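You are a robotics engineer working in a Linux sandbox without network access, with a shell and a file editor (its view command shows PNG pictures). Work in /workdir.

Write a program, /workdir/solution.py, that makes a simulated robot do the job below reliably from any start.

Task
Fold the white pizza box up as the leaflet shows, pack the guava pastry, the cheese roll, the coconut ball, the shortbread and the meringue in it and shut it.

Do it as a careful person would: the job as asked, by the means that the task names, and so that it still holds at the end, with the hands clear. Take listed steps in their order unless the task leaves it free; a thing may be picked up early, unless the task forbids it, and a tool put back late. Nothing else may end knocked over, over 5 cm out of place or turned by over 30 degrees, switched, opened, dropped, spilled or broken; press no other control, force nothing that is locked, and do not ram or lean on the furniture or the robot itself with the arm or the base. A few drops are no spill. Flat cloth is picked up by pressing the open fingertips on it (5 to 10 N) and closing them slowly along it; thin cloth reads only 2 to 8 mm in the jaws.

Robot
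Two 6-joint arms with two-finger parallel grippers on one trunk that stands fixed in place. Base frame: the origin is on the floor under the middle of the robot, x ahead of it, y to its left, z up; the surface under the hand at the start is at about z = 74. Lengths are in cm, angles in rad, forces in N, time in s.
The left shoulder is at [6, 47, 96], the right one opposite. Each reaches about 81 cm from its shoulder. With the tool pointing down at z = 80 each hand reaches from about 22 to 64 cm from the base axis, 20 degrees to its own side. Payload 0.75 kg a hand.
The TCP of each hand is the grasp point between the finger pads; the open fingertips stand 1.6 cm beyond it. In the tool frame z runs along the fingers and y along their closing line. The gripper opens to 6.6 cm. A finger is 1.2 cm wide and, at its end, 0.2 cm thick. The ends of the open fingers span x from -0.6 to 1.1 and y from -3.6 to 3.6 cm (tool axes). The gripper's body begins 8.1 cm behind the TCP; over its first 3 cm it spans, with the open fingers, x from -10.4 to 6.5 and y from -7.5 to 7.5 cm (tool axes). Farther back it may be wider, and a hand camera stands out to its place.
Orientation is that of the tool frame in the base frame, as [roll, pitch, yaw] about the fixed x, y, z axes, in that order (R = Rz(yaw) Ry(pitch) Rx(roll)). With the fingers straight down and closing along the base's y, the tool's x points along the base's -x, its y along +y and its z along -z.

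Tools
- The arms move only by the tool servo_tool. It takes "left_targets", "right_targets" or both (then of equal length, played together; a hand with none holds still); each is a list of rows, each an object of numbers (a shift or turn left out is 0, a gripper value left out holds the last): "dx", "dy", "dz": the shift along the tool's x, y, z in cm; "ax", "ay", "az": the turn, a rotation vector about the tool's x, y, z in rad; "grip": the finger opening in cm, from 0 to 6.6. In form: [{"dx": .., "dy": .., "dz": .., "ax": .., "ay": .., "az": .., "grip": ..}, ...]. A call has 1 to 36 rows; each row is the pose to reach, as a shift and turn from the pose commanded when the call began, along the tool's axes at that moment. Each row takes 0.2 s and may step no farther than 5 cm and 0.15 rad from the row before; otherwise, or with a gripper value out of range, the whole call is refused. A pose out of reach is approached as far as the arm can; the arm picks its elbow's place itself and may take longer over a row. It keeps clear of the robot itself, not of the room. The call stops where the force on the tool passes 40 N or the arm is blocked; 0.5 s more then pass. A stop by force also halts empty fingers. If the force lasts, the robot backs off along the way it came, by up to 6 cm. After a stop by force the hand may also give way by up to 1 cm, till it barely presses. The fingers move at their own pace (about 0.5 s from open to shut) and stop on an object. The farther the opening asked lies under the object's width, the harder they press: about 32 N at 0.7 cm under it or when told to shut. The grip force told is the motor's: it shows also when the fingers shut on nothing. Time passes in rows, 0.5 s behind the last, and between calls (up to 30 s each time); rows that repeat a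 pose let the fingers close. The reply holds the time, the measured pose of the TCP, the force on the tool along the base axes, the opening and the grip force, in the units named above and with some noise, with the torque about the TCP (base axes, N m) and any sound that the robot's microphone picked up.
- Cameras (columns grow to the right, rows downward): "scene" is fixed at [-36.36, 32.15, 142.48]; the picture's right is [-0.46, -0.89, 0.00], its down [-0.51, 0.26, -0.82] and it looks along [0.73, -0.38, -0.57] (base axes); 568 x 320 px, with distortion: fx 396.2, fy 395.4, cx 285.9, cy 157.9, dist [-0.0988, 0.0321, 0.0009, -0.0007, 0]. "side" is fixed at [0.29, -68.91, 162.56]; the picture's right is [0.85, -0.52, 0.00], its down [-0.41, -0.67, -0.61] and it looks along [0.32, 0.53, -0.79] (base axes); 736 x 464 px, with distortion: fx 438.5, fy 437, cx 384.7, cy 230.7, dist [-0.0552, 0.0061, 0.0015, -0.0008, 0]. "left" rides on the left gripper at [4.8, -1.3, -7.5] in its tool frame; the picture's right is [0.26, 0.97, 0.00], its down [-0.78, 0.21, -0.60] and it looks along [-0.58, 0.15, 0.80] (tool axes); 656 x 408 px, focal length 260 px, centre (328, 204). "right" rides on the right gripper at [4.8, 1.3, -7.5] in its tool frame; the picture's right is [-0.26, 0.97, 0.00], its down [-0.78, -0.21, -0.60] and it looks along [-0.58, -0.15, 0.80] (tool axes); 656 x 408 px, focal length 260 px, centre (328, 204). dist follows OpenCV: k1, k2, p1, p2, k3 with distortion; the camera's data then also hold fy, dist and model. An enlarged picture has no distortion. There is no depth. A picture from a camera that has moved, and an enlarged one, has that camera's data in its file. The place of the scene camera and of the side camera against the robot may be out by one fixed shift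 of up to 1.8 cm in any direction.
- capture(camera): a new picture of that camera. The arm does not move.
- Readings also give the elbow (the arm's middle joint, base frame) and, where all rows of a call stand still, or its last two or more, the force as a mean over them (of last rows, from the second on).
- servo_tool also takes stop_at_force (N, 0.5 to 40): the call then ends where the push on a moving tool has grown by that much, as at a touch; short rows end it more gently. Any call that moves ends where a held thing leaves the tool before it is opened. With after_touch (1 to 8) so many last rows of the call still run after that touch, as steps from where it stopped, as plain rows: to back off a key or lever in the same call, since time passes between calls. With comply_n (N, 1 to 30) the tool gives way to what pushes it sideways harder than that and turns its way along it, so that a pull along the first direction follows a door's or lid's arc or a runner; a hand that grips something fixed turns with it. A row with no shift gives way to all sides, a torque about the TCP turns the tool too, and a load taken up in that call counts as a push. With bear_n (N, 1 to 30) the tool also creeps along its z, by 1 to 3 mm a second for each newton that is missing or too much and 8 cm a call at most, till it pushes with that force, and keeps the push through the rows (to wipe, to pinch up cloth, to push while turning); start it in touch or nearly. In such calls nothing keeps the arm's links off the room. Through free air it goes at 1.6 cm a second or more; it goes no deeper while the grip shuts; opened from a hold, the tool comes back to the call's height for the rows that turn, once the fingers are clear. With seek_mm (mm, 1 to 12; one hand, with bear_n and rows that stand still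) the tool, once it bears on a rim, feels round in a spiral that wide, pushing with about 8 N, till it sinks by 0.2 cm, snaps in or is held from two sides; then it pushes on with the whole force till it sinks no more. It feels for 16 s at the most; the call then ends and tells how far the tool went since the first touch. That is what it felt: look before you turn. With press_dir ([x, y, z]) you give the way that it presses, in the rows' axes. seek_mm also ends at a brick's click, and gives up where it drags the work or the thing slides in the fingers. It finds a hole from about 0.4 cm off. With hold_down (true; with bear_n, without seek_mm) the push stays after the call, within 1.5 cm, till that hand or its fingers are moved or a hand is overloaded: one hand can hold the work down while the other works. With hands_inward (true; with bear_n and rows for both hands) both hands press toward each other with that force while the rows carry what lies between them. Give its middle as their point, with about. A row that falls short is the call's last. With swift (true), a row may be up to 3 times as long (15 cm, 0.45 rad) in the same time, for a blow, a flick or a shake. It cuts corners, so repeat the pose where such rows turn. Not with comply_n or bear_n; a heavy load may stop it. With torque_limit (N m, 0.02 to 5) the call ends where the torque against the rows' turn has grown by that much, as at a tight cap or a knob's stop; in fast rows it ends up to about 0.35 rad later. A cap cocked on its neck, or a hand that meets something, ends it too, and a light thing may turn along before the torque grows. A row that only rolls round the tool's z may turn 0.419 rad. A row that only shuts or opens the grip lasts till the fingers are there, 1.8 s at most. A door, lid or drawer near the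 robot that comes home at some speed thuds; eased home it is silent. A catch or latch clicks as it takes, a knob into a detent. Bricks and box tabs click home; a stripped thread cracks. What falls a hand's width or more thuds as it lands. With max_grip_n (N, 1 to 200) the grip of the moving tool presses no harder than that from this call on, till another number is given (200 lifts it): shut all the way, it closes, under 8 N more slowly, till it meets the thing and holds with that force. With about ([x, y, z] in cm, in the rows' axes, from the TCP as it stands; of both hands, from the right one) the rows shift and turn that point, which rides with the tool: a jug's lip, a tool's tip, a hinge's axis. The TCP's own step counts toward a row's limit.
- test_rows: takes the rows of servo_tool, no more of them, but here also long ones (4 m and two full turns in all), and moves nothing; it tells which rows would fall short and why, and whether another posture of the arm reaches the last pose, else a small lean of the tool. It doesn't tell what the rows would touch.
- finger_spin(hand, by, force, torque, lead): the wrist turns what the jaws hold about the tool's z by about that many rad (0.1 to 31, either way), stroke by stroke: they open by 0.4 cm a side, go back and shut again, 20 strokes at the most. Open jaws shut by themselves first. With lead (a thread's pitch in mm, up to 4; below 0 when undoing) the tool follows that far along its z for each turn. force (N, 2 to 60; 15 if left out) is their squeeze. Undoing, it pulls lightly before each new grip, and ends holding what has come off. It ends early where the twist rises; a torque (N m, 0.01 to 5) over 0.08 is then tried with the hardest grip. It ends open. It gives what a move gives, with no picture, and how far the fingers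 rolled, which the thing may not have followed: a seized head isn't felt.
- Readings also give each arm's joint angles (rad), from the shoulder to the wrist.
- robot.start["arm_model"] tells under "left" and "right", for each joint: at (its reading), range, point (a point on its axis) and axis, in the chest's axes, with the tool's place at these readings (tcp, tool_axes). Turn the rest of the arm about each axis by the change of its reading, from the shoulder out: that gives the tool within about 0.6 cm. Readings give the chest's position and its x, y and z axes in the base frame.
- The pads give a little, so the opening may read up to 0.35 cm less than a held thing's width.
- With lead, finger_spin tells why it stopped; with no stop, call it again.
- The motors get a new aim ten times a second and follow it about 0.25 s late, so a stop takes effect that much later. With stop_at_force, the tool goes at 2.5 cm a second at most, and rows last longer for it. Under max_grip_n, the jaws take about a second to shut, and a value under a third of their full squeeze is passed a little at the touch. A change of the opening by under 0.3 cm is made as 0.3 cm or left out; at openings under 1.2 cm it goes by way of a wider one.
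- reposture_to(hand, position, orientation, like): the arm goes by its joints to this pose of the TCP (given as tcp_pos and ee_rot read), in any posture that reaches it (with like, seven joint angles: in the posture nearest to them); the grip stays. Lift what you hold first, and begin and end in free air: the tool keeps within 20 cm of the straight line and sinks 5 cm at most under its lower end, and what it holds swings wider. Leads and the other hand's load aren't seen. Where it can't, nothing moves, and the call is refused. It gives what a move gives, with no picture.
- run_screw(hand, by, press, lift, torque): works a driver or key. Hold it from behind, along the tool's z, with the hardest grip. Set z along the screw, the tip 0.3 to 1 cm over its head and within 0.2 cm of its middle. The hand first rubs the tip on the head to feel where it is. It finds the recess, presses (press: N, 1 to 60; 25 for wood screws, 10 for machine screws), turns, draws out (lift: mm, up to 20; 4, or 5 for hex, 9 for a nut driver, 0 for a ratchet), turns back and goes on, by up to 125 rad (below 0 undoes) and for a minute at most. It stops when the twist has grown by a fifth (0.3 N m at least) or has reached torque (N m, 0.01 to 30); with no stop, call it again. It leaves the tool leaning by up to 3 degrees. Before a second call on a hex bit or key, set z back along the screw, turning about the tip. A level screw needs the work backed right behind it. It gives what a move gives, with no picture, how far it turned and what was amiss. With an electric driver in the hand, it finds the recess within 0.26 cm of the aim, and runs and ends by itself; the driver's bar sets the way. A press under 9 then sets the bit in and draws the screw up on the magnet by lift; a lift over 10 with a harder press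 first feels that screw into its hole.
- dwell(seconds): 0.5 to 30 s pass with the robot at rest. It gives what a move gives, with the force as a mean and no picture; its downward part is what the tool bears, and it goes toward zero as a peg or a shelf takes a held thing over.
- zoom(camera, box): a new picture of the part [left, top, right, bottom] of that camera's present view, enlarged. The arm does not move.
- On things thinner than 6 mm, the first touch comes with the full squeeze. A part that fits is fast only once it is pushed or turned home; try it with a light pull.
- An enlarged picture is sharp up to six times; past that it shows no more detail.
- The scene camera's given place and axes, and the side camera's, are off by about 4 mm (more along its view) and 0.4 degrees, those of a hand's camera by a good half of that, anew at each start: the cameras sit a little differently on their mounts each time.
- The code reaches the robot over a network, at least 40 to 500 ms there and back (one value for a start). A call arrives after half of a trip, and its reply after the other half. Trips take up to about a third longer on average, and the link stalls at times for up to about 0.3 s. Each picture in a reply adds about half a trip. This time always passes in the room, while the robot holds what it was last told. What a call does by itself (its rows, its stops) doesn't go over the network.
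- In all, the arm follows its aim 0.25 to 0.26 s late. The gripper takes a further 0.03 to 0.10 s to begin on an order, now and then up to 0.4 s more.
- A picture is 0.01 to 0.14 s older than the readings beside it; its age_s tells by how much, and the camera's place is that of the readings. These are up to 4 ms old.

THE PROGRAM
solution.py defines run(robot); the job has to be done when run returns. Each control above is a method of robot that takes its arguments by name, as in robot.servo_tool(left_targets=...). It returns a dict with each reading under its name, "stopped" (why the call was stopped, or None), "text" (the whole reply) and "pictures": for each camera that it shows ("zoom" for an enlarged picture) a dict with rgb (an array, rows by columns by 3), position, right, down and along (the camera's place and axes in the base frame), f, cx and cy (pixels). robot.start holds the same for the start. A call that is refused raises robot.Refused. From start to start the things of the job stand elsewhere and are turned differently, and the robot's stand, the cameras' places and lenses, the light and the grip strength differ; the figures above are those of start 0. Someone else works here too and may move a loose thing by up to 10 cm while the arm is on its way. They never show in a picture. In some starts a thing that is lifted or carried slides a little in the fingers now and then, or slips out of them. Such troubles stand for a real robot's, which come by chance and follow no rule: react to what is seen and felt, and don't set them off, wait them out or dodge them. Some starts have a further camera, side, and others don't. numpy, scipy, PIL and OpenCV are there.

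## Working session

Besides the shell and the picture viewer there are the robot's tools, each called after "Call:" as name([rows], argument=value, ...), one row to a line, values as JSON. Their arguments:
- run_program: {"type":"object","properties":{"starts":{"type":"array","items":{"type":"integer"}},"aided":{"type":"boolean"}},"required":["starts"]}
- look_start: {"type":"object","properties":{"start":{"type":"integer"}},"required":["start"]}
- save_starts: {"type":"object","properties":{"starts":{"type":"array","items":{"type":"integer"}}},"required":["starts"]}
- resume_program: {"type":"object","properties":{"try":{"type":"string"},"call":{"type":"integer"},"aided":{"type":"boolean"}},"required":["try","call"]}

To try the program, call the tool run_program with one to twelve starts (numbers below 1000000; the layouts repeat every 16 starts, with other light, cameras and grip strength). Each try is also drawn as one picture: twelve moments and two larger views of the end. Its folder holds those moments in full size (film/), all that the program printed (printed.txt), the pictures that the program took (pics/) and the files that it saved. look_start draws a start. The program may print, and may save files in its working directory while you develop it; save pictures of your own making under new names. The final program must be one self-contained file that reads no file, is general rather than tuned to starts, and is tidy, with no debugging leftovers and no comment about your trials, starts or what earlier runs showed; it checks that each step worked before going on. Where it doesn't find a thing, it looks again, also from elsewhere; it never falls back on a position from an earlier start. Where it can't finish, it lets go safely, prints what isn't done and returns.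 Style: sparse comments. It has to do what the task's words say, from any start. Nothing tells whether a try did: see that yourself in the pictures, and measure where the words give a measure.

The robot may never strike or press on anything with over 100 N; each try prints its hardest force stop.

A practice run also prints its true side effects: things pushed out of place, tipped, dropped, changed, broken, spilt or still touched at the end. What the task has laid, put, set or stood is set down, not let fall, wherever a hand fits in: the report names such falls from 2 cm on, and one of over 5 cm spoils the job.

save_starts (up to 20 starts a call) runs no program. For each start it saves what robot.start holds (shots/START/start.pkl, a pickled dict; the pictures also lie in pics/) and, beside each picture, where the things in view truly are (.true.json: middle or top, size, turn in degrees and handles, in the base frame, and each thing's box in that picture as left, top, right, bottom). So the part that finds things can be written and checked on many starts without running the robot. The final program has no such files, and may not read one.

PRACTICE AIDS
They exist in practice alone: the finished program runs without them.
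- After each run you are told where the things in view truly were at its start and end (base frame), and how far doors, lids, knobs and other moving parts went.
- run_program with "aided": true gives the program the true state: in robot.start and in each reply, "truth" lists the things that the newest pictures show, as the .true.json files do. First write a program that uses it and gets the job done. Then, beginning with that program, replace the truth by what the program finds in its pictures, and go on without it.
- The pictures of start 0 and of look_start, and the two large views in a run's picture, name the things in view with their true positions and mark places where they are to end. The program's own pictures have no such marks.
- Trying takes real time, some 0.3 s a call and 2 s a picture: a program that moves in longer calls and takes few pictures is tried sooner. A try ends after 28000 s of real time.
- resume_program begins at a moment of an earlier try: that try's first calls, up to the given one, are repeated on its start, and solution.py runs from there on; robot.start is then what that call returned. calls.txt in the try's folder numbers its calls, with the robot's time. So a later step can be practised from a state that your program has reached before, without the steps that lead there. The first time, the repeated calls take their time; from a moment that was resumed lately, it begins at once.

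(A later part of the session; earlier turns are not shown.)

```bash
cd /workdir; wc -l dev/*.py; cat solution.py
```

```text
    20 dev/an1.py
    38 dev/an2.py
    19 dev/an3.py
     9 dev/an4.py
   125 dev/arm.py
    29 dev/base0.py
   112 dev/dbg.py
    42 dev/fingerfit.py
    37 dev/fit0.py
   224 dev/fold.py
   292 dev/hands.py
    20 dev/lay.py
   144 dev/lid.py
   192 dev/model.py
   275 dev/pack.py
    69 dev/pastry.py
   308 dev/rig.py
   102 dev/roll.py
    49 dev/scene.py
    16 dev/sheet.py
   143 dev/sim.py
    26 dev/tracing.py
    29 dev/util.py
  2320 total
import sys; sys.path[:0]=['/workdir/dev','/workdir/exp']
from tracing import *
from lid import *
def run(robot):
    g=restore(robot,'046_start3','344',traced(Shutter))
    def go():
        g.fixed=set(); g.fix(LATCHED)
        g.crease('flap',83)
        g.raise_lid()
        g.hop('right',g.box()@frame(upright(0),(0,-6,27)),WIDE,27); g.see(); g.note('seen')
        g.shut_lid()
        g.park('left'); g.hop('right',g.box()@frame(upright(0),(0,2,22)),WIDE,22); g.shot('right'); g.note('end')
        g.robot.dwell(seconds=10); g.shot('right')
    guard(go)
```

```bash
cd /workdir; cat dev/model.py dev/arm.py
```

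```text
import numpy as np
import cv2
from scipy.spatial.transform import Rotation as Rot

THICK = 0.28
UP = np.array([0.0, 0.0, 1.0])


def rv(v):
    return Rot.from_rotvec(v).as_matrix()


def rvec(R):
    return Rot.from_matrix(R).as_rotvec()


def frame(R=np.eye(3), p=(0, 0, 0)):
    T = np.eye(4)
    T[:3, :3], T[:3, 3] = R, p
    return T


def apply(T, P):
    return np.asarray(P, float) @ T[:3, :3].T + T[:3, 3]


def turn_about(point, vec):
    R = rv(vec)
    return frame(R, np.asarray(point, float) - R @ np.asarray(point, float))


def both(half):
    return half + [(-x, y) for x, y in half[::-1]]


def make_panels():
    """name: (parent, point on the crease, way the panel lies from it, flat outline)"""
    p = {
        'base': (None, (0, 0), (0, 1), both([(11.15, -9.65), (11.15, 9.65)])),
        'front': ('base', (0, 9.65), (0, 1), both([(11.25, 9.65), (11.25, 14.45)])),
        'top': ('front', (0, 14.45), (0, 1), both([(10.87, 14.45), (10.85, 15.14)])),
        'inner': ('top', (0, 15.14), (0, 1), both([(10.85, 15.14), (10.55, 19.72)])),
        'back': ('base', (0, -9.65), (0, -1), both([(11.15, -14.45), (11.15, -9.65)])),
        'lid': ('back', (0, -14.45), (0, -1), both([(10.7, -32.78), (10.7, -14.45)])),
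        'flap': ('lid', (0, -32.78), (0, -1), both([(9.03, -36.9), (10.22, -32.78)])),
    }
    wing = [(10.7, -32.22), (14.7, -30.7), (14.7, -19.55), (13.95, -18.0), (13.1, -16.75),
            (12.25, -15.85), (11.45, -15.3), (10.7, -15.12)]
    front_ear = [(11.45, 9.32), (15.73, 9.32), (15.73, 13.27), (14.7, 15.3), (11.45, 15.3)]
    back_ear = [(11.45, -14.95), (14.75, -14.95), (15.73, -12.95), (15.73, -9.32), (11.45, -9.32)]
    side = [(11.15, -9.38), (15.95, -9.38), (15.95, 9.38), (11.15, 9.38)]
    for s, n in ((1, '+'), (-1, '-')):
        def put(poly):
            return [(s * x, y) for x, y in poly[::s]]
        p['side' + n] = ('base', (s * 11.15, 0), (s, 0), put(side))
        p['fear' + n] = ('side' + n, (s * 13.6, 9.32), (0, 1), put(front_ear))
        p['bear' + n] = ('side' + n, (s * 13.6, -9.32), (0, -1), put(back_ear))
        p['wing' + n] = ('lid', (s * 10.65, -23.6), (s, 0), put(wing))
    return p


PANELS = make_panels()
SLOTS = [[(s * x, y) for x, y in [(4.34, 8.75), (4.34, 9.2), (7.96, 9.2), (7.96, 8.75)][::s]]
         for s in (1, -1)]


def panel_frames(folds):
    """Where each panel's flat coordinates lie in the box frame, for folds in degrees."""
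    F = {'base': frame(p=(0, 0, THICK / 2))}
    for name, (parent, point, way, _) in PANELS.items():
        if parent:
            axis = np.array([way[1], -way[0], 0.0]) * np.radians(folds.get(name, 0.0))
            F[name] = F[parent] @ turn_about((*point, 0), axis)
    return F


def make_prisms():
    out = {}
    for name, (_, _, _, poly) in PANELS.items():
        a = np.array(poly)
        d = np.roll(a, -1, 0) - a
        n = np.c_[d[:, 1], -d[:, 0], 0 * d[:, 0]] / np.linalg.norm(d, axis=1)[:, None]
        out[name] = (np.vstack([UP, -UP, n]), np.r_[THICK / 2, THICK / 2, (n[:, :2] * a).sum(1)])
    return out


PRISMS = make_prisms()


def cast(F, eye, rays):
    """Depth, panel number and face normal where each ray meets the box."""
    depth = np.full(len(rays), np.inf)
    which = np.full(len(rays), -1)
    face = np.zeros(len(rays), int)
    normal = np.zeros((len(rays), 3))
    for k, (name, (n, d)) in enumerate(PRISMS.items()):
        n = n @ F[name][:3, :3].T
        gap = d + n @ (F[name][:3, 3] - eye)
        rate = rays @ n.T
        t = gap / np.where(abs(rate) < 1e-9, 1e-9, rate)
        entry = np.where(rate < 0, t, -np.inf)
        near, far = entry.max(1), np.where(rate >= 0, t, np.inf).min(1)
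        hit = (near < far) & (near > 0) & (near < depth)
        depth[hit], which[hit], face[hit] = near[hit], k, entry.argmax(1)[hit]
        normal[hit] = n[face[hit]]
    return depth, which, face, normal


def make_samples(step=0.45):
    names, pts, outs, slot = [], [], [], []
    polys = [(n, v[3], False) for n, v in PANELS.items()] + [('base', s, True) for s in SLOTS]
    for name, poly, is_slot in polys:
        a = np.array(poly)
        for p, q in zip(a, np.roll(a, -1, 0)):
            length = np.linalg.norm(q - p)
            n = max(1, int(length / step))
            for u in (np.arange(n) + 0.5) / n:
                names.append(name)
                pts.append([*(p + u * (q - p)), 0])
                outs.append([(q - p)[1] / length, -(q - p)[0] / length, 0])
                slot.append(is_slot)
    index = np.array([list(PANELS).index(n) for n in names])
    return index, np.array(pts), np.array(outs), np.array(slot)


S_PANEL, S_POINT, S_OUT, S_SLOT = make_samples()


class View:
    """A picture with its camera; pose is the camera's frame (right, down, along)."""

    def __init__(self, pic):
        self.rgb = np.asarray(pic['rgb'])
        self.h, self.w = self.rgb.shape[:2]
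        self.K = np.array([[pic['f'], 0, pic['cx'] - 0.5],
                           [0, pic.get('fy', pic['f']), pic['cy'] - 0.5], [0, 0, 1.0]])
        self.dist = np.array(pic['dist'] if pic.get('dist') is not None else np.zeros(5), float)
        axes = np.c_[pic['right'], pic['down'], pic['along']]
        self.pose = frame(Rot.from_matrix(axes).as_matrix(), pic['position'])

    def project(self, pose, P):
        Q = (np.asarray(P, float) - pose[:3, 3]) @ pose[:3, :3]
        z = np.maximum(Q[..., 2], 1e-3)
        x, y = Q[..., 0] / z, Q[..., 1] / z
        k1, k2, p1, p2, k3 = self.dist
        r = np.minimum(x * x + y * y, 2.0)
        g = 1 + r * (k1 + r * (k2 + r * k3))
        x, y = x * g + 2 * p1 * x * y + p2 * (r + 2 * x * x), y * g + p1 * (r + 2 * y * y) + 2 * p2 * x * y
        return np.stack([self.K[0, 2] + self.K[0, 0] * x, self.K[1, 2] + self.K[1, 1] * y], -1)

    def rays(self, pose, uv):
        xy = cv2.undistortPoints(np.asarray(uv, float).reshape(-1, 1, 2), self.K, self.dist)[:, 0]
        d = np.c_[xy, np.ones(len(xy))] @ pose[:3, :3].T
        return d / np.linalg.norm(d, axis=1)[:, None]

    def inside(self, uv, margin=2):
        return ((uv[..., 0] >= margin) & (uv[..., 0] < self.w - 1 - margin)
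                & (uv[..., 1] >= margin) & (uv[..., 1] < self.h - 1 - margin))


def place_samples(F, index, local):
    M = np.array([F[n] for n in PANELS])[index]
    return np.einsum('nij,nj->ni', M[:, :3, :3], local) + M[:, :3, 3]


def visible_edges(view, pose, folds):
    """Edge points of the faces that the camera sees: panel, flat place, pixel, normal, kind."""
    F = panel_frames(folds)
    eye = pose[:3, 3]
    facing = np.array([np.sign((eye - F[n][:3, 3]) @ F[n][:3, 2]) for n in PANELS])
    local = S_POINT + np.outer(facing[S_PANEL], UP) * THICK / 2
    P = place_samples(F, S_PANEL, local)
    uv = view.project(pose, P)
    along = view.project(pose, place_samples(F, S_PANEL, local + 0.05 * np.cross(UP, S_OUT))) - uv
    out = view.project(pose, place_samples(F, S_PANEL, local + 0.05 * S_OUT)) - uv
    n = np.c_[along[:, 1], -along[:, 0]] / (np.linalg.norm(along, axis=1)[:, None] + 1e-9)
    n *= np.sign((n * out).sum(1))[:, None]
    keep = np.flatnonzero(view.inside(uv) & ((P - eye) @ pose[:3, 2] > 2))
    if not len(keep):
        return S_PANEL[keep], local[keep], uv[keep], n[keep], keep
    _, which, face, normal = cast(F, eye, view.rays(pose, uv[keep] - 1.2 * n[keep]))
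    d1, _, face1, normal1 = cast(F, eye, view.rays(pose, uv[keep] + 1.2 * n[keep]))
    d2, _, _, _ = cast(F, eye, view.rays(pose, uv[keep] + (2 + view.K[0, 0] * THICK / np.linalg.norm(P[keep] - eye, axis=1))[:, None] * n[keep]))
    own = (which == S_PANEL[keep]) & (face < 2)
    behind = d1 - np.linalg.norm(P[keep] - eye, axis=1)
    free = np.isinf(d1) | ((face1 >= 2) & np.isinf(d2)) | S_SLOT[keep]
    step = (behind > 1.0) | (face1 >= 2)
    bend = (normal * normal1).sum(1) < 0.8
    kind = np.where(free, 0, np.where(step, 1, np.where(bend, 2, -1)))
    ok = own & (kind >= 0)
    keep = keep[ok]
    return S_PANEL[keep], local[keep], uv[keep], n[keep], kind[ok]
from model import *

TABLE = 74.0
TIP = np.array([0.3, 0.0, 1.6])
DOWN = np.diag([-1.0, 1.0, -1.0])
JOINTS = [0, 1, 3, 4, 5, 6]
STIFFNESS = 100 * np.array([74.0, 230, 222, 47, 170, 10])
MOUNT = {'left': frame(rv([-0.543, -0.418, 1.264]), [4.76, -1.258, -7.504]),
         'right': frame(rv([-0.448, -0.582, 1.760]), [4.775, 1.262, -7.464])}


def inv(T):
    return frame(T[:3, :3].T, -T[:3, :3].T @ T[:3, 3])


def gap(A, B):
    """Shift and turn that take pose A to pose B, in the outer frame's axes."""
    return np.r_[B[:3, 3] - A[:3, 3], rvec(B[:3, :3] @ A[:3, :3].T)]


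def nudge(T, d):
    return frame(rv(d[3:]) @ T[:3, :3], T[:3, 3] + d[:3])


class Arm:
    """Kinematics of one arm. Poses are those of the point between the fingertips."""

    def __init__(self, side, start):
        m = start['arm_model'][side]
        chest = frame(np.array(start['chest axes']).T, start['chest position'])
        self.side = side
        self.at = np.array(m['at'])[JOINTS]
        self.range = np.array(m['range'])[JOINTS]
        self.point = apply(chest, np.array(m['point'])[JOINTS])
        self.axis = np.array(m['axis'])[JOINTS] @ chest[:3, :3].T
        self.axis /= np.linalg.norm(self.axis, axis=1)[:, None]
        self.cross = [np.cross(np.eye(3), a) for a in self.axis]
        self.home = chest @ frame(Rot.from_matrix(np.array(m['tool_axes']).T).as_matrix(), m['tcp'])
        self.cal = np.zeros(15)
        self.band = np.radians([0.2, 0.55, 0.5, 0.25, 0.2, 0.35])
        self.bias = np.zeros(6)
        self.doubt = np.tile(np.diag(np.radians([0.4, 0.15]) ** 2), (6, 1, 1))
        self.read(start)
        self.settle()
        self.grip = self.opening

    def settle(self):
        """Take the reading as the command, as the robot does after a stop."""
        self.aim, self.sent = self.q.copy(), self.chain(self.q)[0]
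        self.way, self.push, self.led = np.zeros(6), np.zeros(6), np.zeros(6)
        self.doubt[:, 0, 0] += np.radians(0.4) ** 2

    def lead(self, q, push):
        """How far the joints' commands must lie ahead for a force and torque at the tips."""
        if not push.any():
            return np.zeros(6)
        T, J, _ = self.chain(q)
        return J.T @ np.r_[push[:3], push[3:] + np.cross(T[:3, :3] @ TIP, push[:3])] / STIFFNESS

    def chain(self, q):
        R, p = np.eye(3), np.zeros(3)
        axes, points = np.zeros((6, 3)), np.zeros((6, 3))
        for i, a in enumerate(q - self.at):
            axes[i], points[i] = R @ self.axis[i], R @ self.point[i] + p
            K = self.cross[i]
            R = R @ (np.eye(3) + np.sin(a) * K + (1 - np.cos(a)) * K @ K)
            p = points[i] - R @ self.point[i]
        T = frame(R, p) @ self.home
        return T, np.vstack([np.cross(axes, T[:3, 3] - points).T, axes.T]), points

    def invert(self, T, q, steps=12):
        for _ in range(steps):
            now, J, _ = self.chain(q)
            e = gap(now, T) * [1, 1, 1, 20, 20, 20]
            if e @ e < 1e-5:
                break
            J = J * np.array([1, 1, 1, 20, 20, 20])[:, None]
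            step = np.linalg.solve(J.T @ J + 0.05 * np.eye(6), J.T @ e)
            q = q + step / max(1.0, abs(step).max() / 0.4)
        return q, np.linalg.norm(e)

    def read(self, reply):
        s = self.side
        T = frame(Rot.from_euler('xyz', reply[s + '_ee_rot']).as_matrix(), reply[s + '_tcp_pos'])
        joints = np.array(reply[s + '_joint angles'])[JOINTS]
        self.q = (joints + self.invert(T, joints)[0]) / 2
        self.opening = reply[s + '_opening']
        self.force = np.array(reply[s + '_wrist_force'])

    def tool(self, q, cal=None):
        cal = self.cal if cal is None else cal
        return frame(p=cal[12:]) @ self.chain(q + cal[:6])[0]

    def camera(self, cal=None):
        cal = self.cal if cal is None else cal
        return self.tool(self.q, cal) @ nudge(MOUNT[self.side], np.r_[cal[6:9], cal[9:12]])

    def pose(self, q=None):
        return self.tool(self.q if q is None else q) @ frame(p=TIP)

    def solve(self, T, q, steps=12):
        q, miss = self.invert(frame(p=-self.cal[12:]) @ T @ frame(p=-TIP), q + self.cal[:6], steps)
        return q - self.cal[:6], miss

    def allows(self, q):
        return bool((q > self.range[:, 0] + 0.04).all() and (q < self.range[:, 1] - 0.04).all() and q[2] > 0.36 and q[4] > 0.17)

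    def slack(self, T):
        """About how far the wrist would lie within the arm's length."""
        return 61.5 - np.linalg.norm(T[:3, 3] - 21.6 * T[:3, 2] - self.point[1])

    def spans(self, T):
        return self.slack(T) > 0

    def posture(self, T):
        """Joint angles for a pose with the elbow up and the wrist not flipped, or None."""
        if not self.spans(T):
            return None
        wrist = T[:3, 3] - 21.6 * T[:3, 2] - self.point[1]
        swing = np.arctan2(wrist[1], wrist[0]) * np.sign(self.axis[0][2])
        q = np.array([swing, 0.3, 1.3, 0.0, 1.5, 0.0])
        q[5] = rvec(self.pose(q)[:3, :3].T @ T[:3, :3])[2]
        q, miss = self.solve(T, q, 40)
        q[5] = (q[5] + np.pi) % (2 * np.pi) - np.pi
        return q if miss < 0.1 and self.allows(q) else None
```

```bash
cd /workdir; cat dev/rig.py dev/scene.py
```

```text
from arm import *
import time

FOLDS = [n for n in PANELS if n != 'base']
CAL = {'right': slice(0, 15), 'left': slice(15, 30)}
CAM = {'scene': slice(30, 36), 'side': slice(36, 42)}
BOX, FOLD = slice(42, 45), slice(45, 45 + len(FOLDS))


def sample(img, uv):
    uv = uv.astype(np.float32)
    return cv2.remap(img, uv[..., 0], uv[..., 1], cv2.INTER_LINEAR, borderMode=cv2.BORDER_REPLICATE)


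def finger_edges(opening):
    rows = []
    a, b = np.array([0.8, opening / 2 + 0.015, 1.6]), np.array([-0.21, opening / 2 + 0.015, 1.6])
    for s in (1, -1):
        for p, d, u in ((a, b - a, np.linspace(0.25, 0.75, 6)),
                        (b, [-1.747, 0.471, -5], np.linspace(0.08, 0.85, 14)),
                        (a + [0, 0.15, 0], [0.989, 2.234, -5], np.linspace(0.08, 0.6, 12))):
            rows.append(np.c_[p + np.outer(u, d), np.tile(d, (len(u), 1))] * [1, s, 1, 1, s, 1])
    return np.vstack(rows)


def finger_mask(view, mount, opening, loaded=False):
    mask = np.zeros((view.h, view.w), np.uint8)
    if loaded:
        uv = view.project(mount, [(x, y * opening / 2, z) for x in (-3, 3.2) for y in (-1, 1) for z in (-0.8, 2)])
        cv2.fillConvexPoly(mask, cv2.convexHull(uv.astype(np.int32)), 1)
    for s in (1, -1):
        pts = [(x, s * (opening / 2 + y), z) for z, xs, ys in
               ((1.6, (-0.21, 0.8), (0, 0.2)), (-3.0, (-1.85, 1.75), (0.4, 2.3)),
                (-5.0, (-2.7, 2.5), (0.6, 3.1)), (-7.5, (-2.7, 2.0), (0.6, 3.1)))
               for x in xs for y in ys]
        uv = np.clip(view.project(mount, pts), -3000, 3000)
        cv2.fillConvexPoly(mask, cv2.convexHull(uv.astype(np.int32)), 1)
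    return cv2.dilate(mask, np.ones((7, 7), np.uint8))


class Edges:
    """Edge strengths of a picture along given normals."""

    def __init__(self, view, mask=None):
        rgb = cv2.GaussianBlur(view.rgb.astype(np.float32), (0, 0), 0.7)
        white = rgb.min(2)
        top = np.percentile(white, 98)
        self.view = view
        self.white = (white / top).astype(np.float32)
        self.hidden = (np.zeros_like(white) if mask is None else mask).astype(np.float32)
        dark = (rgb.max(2) < 0.3 * top).astype(np.uint8)
        dark = cv2.morphologyEx(dark, cv2.MORPH_OPEN, np.ones((7, 7), np.uint8))
        self.hidden = np.maximum(self.hidden, cv2.dilate(dark, np.ones((3, 3), np.uint8)))

    def profile(self, uv, n, kind, reach):
        s = np.arange(-reach - 2, reach + 2.01, 0.5)
        pts = uv[:, None] + s[None, :, None] * n[:, None]
        w = sample(self.white, pts)
        inner, outer = w[:, 2:-6], w[:, 6:-2]
        g = (inner - outer) / np.maximum(np.maximum(inner, outer), 0.4)
        g = np.where(kind[:, None] == 0, g, abs(g) * 2)
        seen = (sample(self.hidden, pts[:, 4:-4]) < 0.1) & self.view.inside(pts[:, 4:-4])
        return s[4:-4], np.where(seen & (w[:, :-8] > 0.3), np.minimum(g, 0.35) + 0.05 * g, 0), seen

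    def match(self, uv, n, kind, reach):
        s, g, seen = self.profile(uv, n, kind, reach)
        k = np.clip((g * np.exp(-0.5 * (s / reach) ** 2)).argmax(1), 1, len(s) - 2)
        r = np.arange(len(k))
        wide = sample(self.white, uv[:, None] + (s[k][:, None] + np.arange(-2.5, 2.6, 0.5))[..., None] * n[:, None])
        slope = wide[:, :-1] - wide[:, 1:]
        slope = np.maximum(slope * np.sign(slope[:, 3:7].sum(1))[:, None], 0) ** 2 + 1e-9
        off = s[k] + slope @ np.arange(-2.25, 2.3, 0.5) / slope.sum(1)
        return off, g[r, k] > 0.08, seen[:, len(s) // 2]


class Rig:
    def __init__(self, robot):
        self.robot = robot
        self.arms = {s: Arm(s, robot.start) for s in CAL}
        self.x = np.zeros(FOLD.stop)
        arm = [0.02, 0.01, 0.01, 0.06, 0.06, 0.06] + [0.2] * 3 + [0.004] * 3
        self.P = np.diag(np.square(arm + [0.01, 0.01, 0.3] + arm + [1.0, 1.0, 0.3]
                                   + ([1.5] * 3 + [0.008] * 3) * 2 + [1.5, 1.5, 0.05] + [0.1] * len(FOLDS)))
        self.reply = robot.start
        self.load = None

    def box(self, x=None):
        bx, by, turn = (self.x if x is None else x)[BOX]
        return frame(rv([0, 0, turn]), [bx, by, TABLE])

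    @property
    def folds(self):
        return dict(zip(FOLDS, self.x[FOLD]))

    def expect(self, name, angle, spread):
        i = FOLD.start + FOLDS.index(name)
        self.x[i] = angle
        self.P[i, :] = self.P[:, i] = 0
        self.P[i, i] = spread ** 2

    def loosen(self, shift, turn):
        self.P[BOX, BOX] += np.diag([shift, shift, turn]) ** 2

    def store(self, x, P):
        self.x, self.P = x, (P + P.T) / 2
        for s, arm in self.arms.items():
            arm.cal = x[CAL[s]]

    def eye(self, camera, view, x):
        if camera in CAL:
            return inv(self.box(x)) @ self.arms[camera].camera(x[CAL[camera]])
        return inv(self.box(x)) @ nudge(view.pose, x[CAM[camera]])

    def picture(self, camera):
        return View(self.robot.capture(camera=camera)['pictures'][camera])

    def hidden(self, camera, view):
        if camera not in CAL:
            return np.zeros((view.h, view.w), np.uint8)
        arm = self.arms[camera]
        return finger_mask(view, nudge(MOUNT[camera], arm.cal[6:12]), arm.opening, self.load == camera)

    def fit_mount(self, side, view):
        arm, part = self.arms[side], slice(CAL[side].start + 6, CAL[side].start + 12)
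        E = finger_edges(arm.opening)
        value = cv2.GaussianBlur(view.rgb.astype(np.float32).max(2), (0, 0), 0.6)
        d, prior = self.x[part].copy(), np.linalg.inv(self.P[part, part])
        for reach in (16, 8, 4, 3):
            def pixels(d, pts=E[:, :3]):
                return view.project(nudge(MOUNT[side], d), pts)
            uv = pixels(d)
            t = pixels(d, E[:, :3] + 0.01 * E[:, 3:]) - uv
            n = np.c_[t[:, 1], -t[:, 0]] / np.linalg.norm(t, axis=1)[:, None]
            core = np.repeat(pixels(d, [[0, s * (arm.opening / 2 + 0.5), -1] for s in (1, -1)]), len(E) // 2, 0)
            n *= np.sign(((uv - core) * n).sum(1))[:, None]
            s = np.arange(-reach - 1, reach + 1.01, 0.25)
            p = sample(value, uv[:, None] + s[None, :, None] * n[:, None])
            g = np.where(p[:, :-8] < 110, p[:, 8:] - p[:, :-8], 0)
            ok = (g.max(1) > 30) & view.inside(uv)
            target = uv + s[4:-4][g.argmax(1)][:, None] * n
            for _ in range(3):
                e = ((pixels(d) - target) * n).sum(1)
                J = np.stack([((pixels(d + h) - pixels(d)) * n).sum(1) / 1e-4 for h in 1e-4 * np.eye(6)], 1)
                scale = max(0.6, reach / 5)
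                w = ok / (scale ** 2 + e ** 2) * 0.3
                H = J.T @ (J * w[:, None]) + prior
                d = d - np.linalg.solve(H, J.T @ (w * e) + prior @ (d - self.x[part]))
        if (ok & (abs(e) < 1)).sum() < 30:
            return False
        self.x[part] = d
        self.P[part, part] = np.linalg.inv(H) + np.diag([0.03] * 3 + [0.0] * 3) ** 2
        self.store(self.x, self.P)
        return True

    def fit(self, camera, view, guess, reaches):
        """Fit the box to one picture; gives the new state, its covariance and the match."""
        edges = Edges(view, self.hidden(camera, view))
        pose0, folds0 = self.eye(camera, view, self.x), guess[FOLD]
        m = 6 + len(FOLDS)
        G = np.zeros((m, len(self.x)))
        G[6:, FOLD] = np.eye(len(FOLDS))
        for i in np.r_[CAL.get(camera) or CAM[camera], BOX]:
            x = self.x.copy()
            x[i] += 1e-5
            G[:6, i] = gap(pose0, self.eye(camera, view, x)) / 1e-5
        S = G @ self.P @ G.T + np.diag([0.04] * 3 + [0.0015] * 3 + [0.3] * len(FOLDS)) ** 2
        prior = np.linalg.inv(S)
        y = np.r_[gap(pose0, self.eye(camera, view, guess)), 0 * folds0]
        free = list(range(6)) + [i for i in range(6, m) if S[i, i] > 0.5]

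        def unpack(y):
            return nudge(pose0, y[:6]), dict(zip(FOLDS, folds0 + y[6:]))

        for reach in reaches:
            index, local, uv, n, kind = visible_edges(view, *unpack(y))
            if len(index) < 10:
                return None
            off, found, seen = edges.match(uv, n, kind, reach)
            target = uv + off[:, None] * n

            def misfit(y):
                pose, folds = unpack(y)
                return ((view.project(pose, place_samples(panel_frames(folds), index, local)) - target) * n).sum(1)

            e = misfit(y)
            J = np.zeros((len(e), m))
            for i in free:
                J[:, i] = (misfit(y + 1e-4 * np.eye(m)[i]) - e) / 1e-4
            scale, step = max(0.7, reach / 4), np.zeros(m)
            for _ in range(5):
                w = found * np.where(kind == 0, 0.3, 0.15) / (1 + ((e + J @ step) / scale) ** 2) ** 2 / scale ** 2
                H = J.T @ (J * w[:, None]) + prior
                step = -np.linalg.solve(H, J.T @ (w * e) + prior @ y)
            y, e = y + step, e + J @ step
        gain = self.P @ G.T @ prior
        good = found & (abs(e) < 1.5)
        outline = seen & (kind == 0)
        missed, there = (np.bincount(index[k], minlength=len(PANELS)) for k in (outline & ~good, outline))
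        return dict(missing=[list(PANELS)[i] for i in np.argsort(-missed) if i and missed[i] > max(5, 0.45 * there[i])],
                    x=np.r_[self.x[:FOLD.start], folds0] + gain @ y, P=self.P - gain @ (S - np.linalg.inv(H)) @ gain.T,
                    score=good.sum() - 1.5 * (seen & ~good).sum() - y @ prior @ y / 2,
                    count=int(good.sum()), share=(good & outline).sum() / max(1, outline.sum()),
                    surprise=float(y @ prior @ y), pose=unpack(y)[0], folds=unpack(y)[1])

    def plan(self, arm, path, speed=2.5, spin=0.11):
        """Rows of joint angles, opening and push through (pose, opening[, push]) points."""
        rows, q, last, grip, push = [], arm.aim, arm.pose(arm.aim), arm.grip, arm.push
        for T, opening, *more in path:
            d = gap(last, T)
            load = more[0] if more else np.zeros(6)
            opening = grip if opening is None else opening
            n = max(1, int(np.ceil(max(np.linalg.norm(d[:3]) / speed, np.linalg.norm(d[3:]) / spin,
                                       np.linalg.norm((load - push)[:3]) / 7) - 0.01)))
            u0 = 0.0
            for end in np.arange(1, n + 1) / n:
                while u0 < end:
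                    u = end
                    ahead, miss = arm.solve(nudge(last, d * u), q)
                    parts = np.ceil(abs(ahead - q).max() / (1.6 * spin))
                    if parts > 1:
                        u = u0 + (end - u0) / parts
                        ahead, miss = arm.solve(nudge(last, d * u), q)
                    if miss > 0.1 or not arm.allows(ahead) or len(rows) > 400:
                        raise OutOfReach(f'{arm.side} hand: {T[:3, 3].round(1)}')
                    q, u0 = ahead, u
                    rows.append((q, grip + (opening - grip) * u, push + (load - push) * u))
            last, grip, push = T, opening, load
        return rows

    def send(self, plans, **options):
        """Play joint rows, leading each joint by its friction band and by the push wanted."""
        total = max(len(p) for p in plans.values())
        for first in range(0, total, 34):
            targets, last = {}, {}
            for side, rows in plans.items():
                arm, out, before = self.arms[side], [], np.eye(4)
                for k in range(first, min(first + 34, total)):
                    q, grip, push = rows[min(k, len(rows) - 1)]
                    lead = arm.lead(q, push)
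                    arm.way = np.clip(arm.way + (q + lead - arm.aim - arm.led) / np.radians(0.15), -1, 1)
                    T = arm.chain(q + lead + arm.bias + arm.band * arm.way)[0]
                    arm.aim, arm.grip, arm.push, arm.led = q, grip, push, lead
                    d = gap(np.eye(4), inv(arm.sent) @ T)
                    step = gap(before, frame(rv(d[3:]), d[:3]))
                    step /= max(1.0, np.linalg.norm(step[:3]) / 4.9, np.linalg.norm(step[3:]) / 0.147)
                    before = nudge(before, step)
                    d, T = gap(np.eye(4), before), arm.sent @ before
                    out.append(dict(zip(('dx', 'dy', 'dz', 'ax', 'ay', 'az', 'grip'),
                                        map(float, [*d, np.clip(grip, 0, 6.6)]))))
                targets[side + '_targets'], last[side] = out + out[-1:], T
            self.reply = self.robot.servo_tool(**targets, **options)
            for side, arm in self.arms.items():
                arm.read(self.reply)
                arm.sent = last.get(side, arm.sent)
            if self.reply['stopped'] or 'out of reach' in self.reply['text']:
                for side in plans:
                    self.arms[side].settle()
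                return False
        return True

    def move(self, side, path, speed=2.5, spin=0.11, **options):
        return self.send({side: self.plan(self.arms[side], path, speed, spin)}, **options)

    def route(self, side, poses, opening=None, straight=True):
        """Straight lines or the joints' own arcs through free air, the wrist turning within its range."""
        arm = self.arms[side]
        path, q = [], arm.aim
        for T in poses:
            goal = arm.posture(T)
            if goal is None:
                raise OutOfReach(f'{side} hand: {T[:3, 3].round(1)}')
            p0 = arm.pose(q)[:3, 3]
            n = int(abs(goal - q)[3:].max() / 0.5 if straight else abs(goal - q).max() / 0.1) + 1
            for u in np.arange(1, n + 1) / n:
                P = arm.pose(q + u * (goal - q))
                path.append((frame(P[:3, :3], p0 + u * (T[:3, 3] - p0)) if straight else P, opening))
            q = goal
        return path

    def travel(self, side, poses, opening=None, speed=3.8):
        arm = self.arms[side]
        try:
            rows = self.plan(arm, self.route(side, poses, opening), speed, 0.125)
        except OutOfReach:
            rows = self.plan(arm, self.route(side, poses, opening, False), speed, 0.125)
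        ok = self.send({side: rows})
        if ok:
            self.learn(side)
        return ok

    def learn(self, side):
        """In free air, what is left between aim and reading is the servo's own error."""
        arm = self.arms[side]
        for j in range(6):
            h = np.array([1.0, arm.way[j]])
            P = arm.doubt[j] + np.diag(np.radians([0.08, 0.02]) ** 2)
            gain = P @ h / (h @ P @ h + np.radians(0.12) ** 2)
            arm.bias[j], arm.band[j] = [arm.bias[j], arm.band[j]] + gain * (arm.aim[j] - arm.q[j])
            arm.doubt[j] = P - np.outer(gain, h @ P)
        arm.band = np.clip(arm.band, 0.001, 0.02)

    def error(self, side):
        arm = self.arms[side]
        return gap(arm.pose(arm.aim), arm.pose())


class OutOfReach(Exception):
    pass
from rig import *

CELL = 0.5
GRID = np.stack(np.meshgrid(np.arange(5, 90, CELL), np.arange(-100, 60, CELL), indexing='ij'), -1)


def balanced(view):
    """The picture scaled so that the white card reads 1 in each colour."""
    rgb = cv2.GaussianBlur(view.rgb.astype(np.float32), (0, 0), 1.0)
    low = rgb.min(2)
    bright = (low > np.percentile(low, 90)) & (low < 250)
    return rgb / np.maximum(np.median(rgb[bright], 0) if bright.sum() > 500 else np.full(3, 255.0), 60)


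def surfaces(view):
    """Masks of white card and of the bare teal table."""
    r, g, b = np.moveaxis(balanced(view), 2, 0)
    low, high = np.minimum(np.minimum(r, g), b), np.maximum(np.maximum(r, g), b)
    return (low > 0.55) & (low > 0.82 * high), (g > 0.17) & (r < 0.8 * g) & (b < 1.16 * g) & (b > 0.75 * g)


def on_table(view, pose, masks, z=TABLE):
    """Picture masks laid out on the table's grid."""
    P = np.dstack([GRID, np.full(GRID.shape[:2], z)])
    uv = view.project(pose, P)
    seen = view.inside(uv) & ((P - pose[:3, 3]) @ pose[:3, 2] > 3)
    return [seen & (sample(m.astype(np.float32), uv) > 0.5) for m in masks]


def locate(rig, camera, view, turns):
    """Best place and turn for the box's outline in one picture, and how well it matches."""
    pose, box = rig.box() @ rig.eye(camera, view, rig.x), rig.box()
    white, _ = surfaces(view)
    free = ~rig.hidden(camera, view).astype(bool)
    white, free = on_table(view, pose, [white & free, free])
    vote = np.pad(np.where(white, 1.0, -1.0) * free, 100).astype(np.float32)
    F, eye, best = panel_frames(rig.folds), pose[:3, 3], (-np.inf,)
    for turn in turns:
        shape = np.zeros((201, 201), np.uint8)
        for name, (_, _, _, poly) in PANELS.items():
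            P = apply(box @ frame(rv(UP * turn)) @ F[name], np.c_[poly, np.zeros(len(poly))])
            P = eye + (P - eye) * ((eye[2] - TABLE) / np.maximum(eye[2] - P[:, 2:], 3))
            cv2.fillPoly(shape, [np.round((P - box[:3, 3])[:, 1::-1] / CELL + 100).astype(np.int32)], 1)
        outer, inner = (cv2.morphologyEx(shape, op, np.ones((7, 7), np.uint8)) for op in (cv2.MORPH_DILATE, cv2.MORPH_ERODE))
        weight = (0.3 * shape + 2.0 * shape - inner - outer).astype(np.float32)
        score = cv2.matchTemplate(vote, weight, cv2.TM_CCORR) * (GRID[..., 0] < 60)
        i = np.unravel_index(score.argmax(), score.shape)
        best = max(best, (score[i] * CELL ** 2, *GRID[i], rig.x[BOX][2] + turn))
    return np.array(best[1:]), best[0]
```

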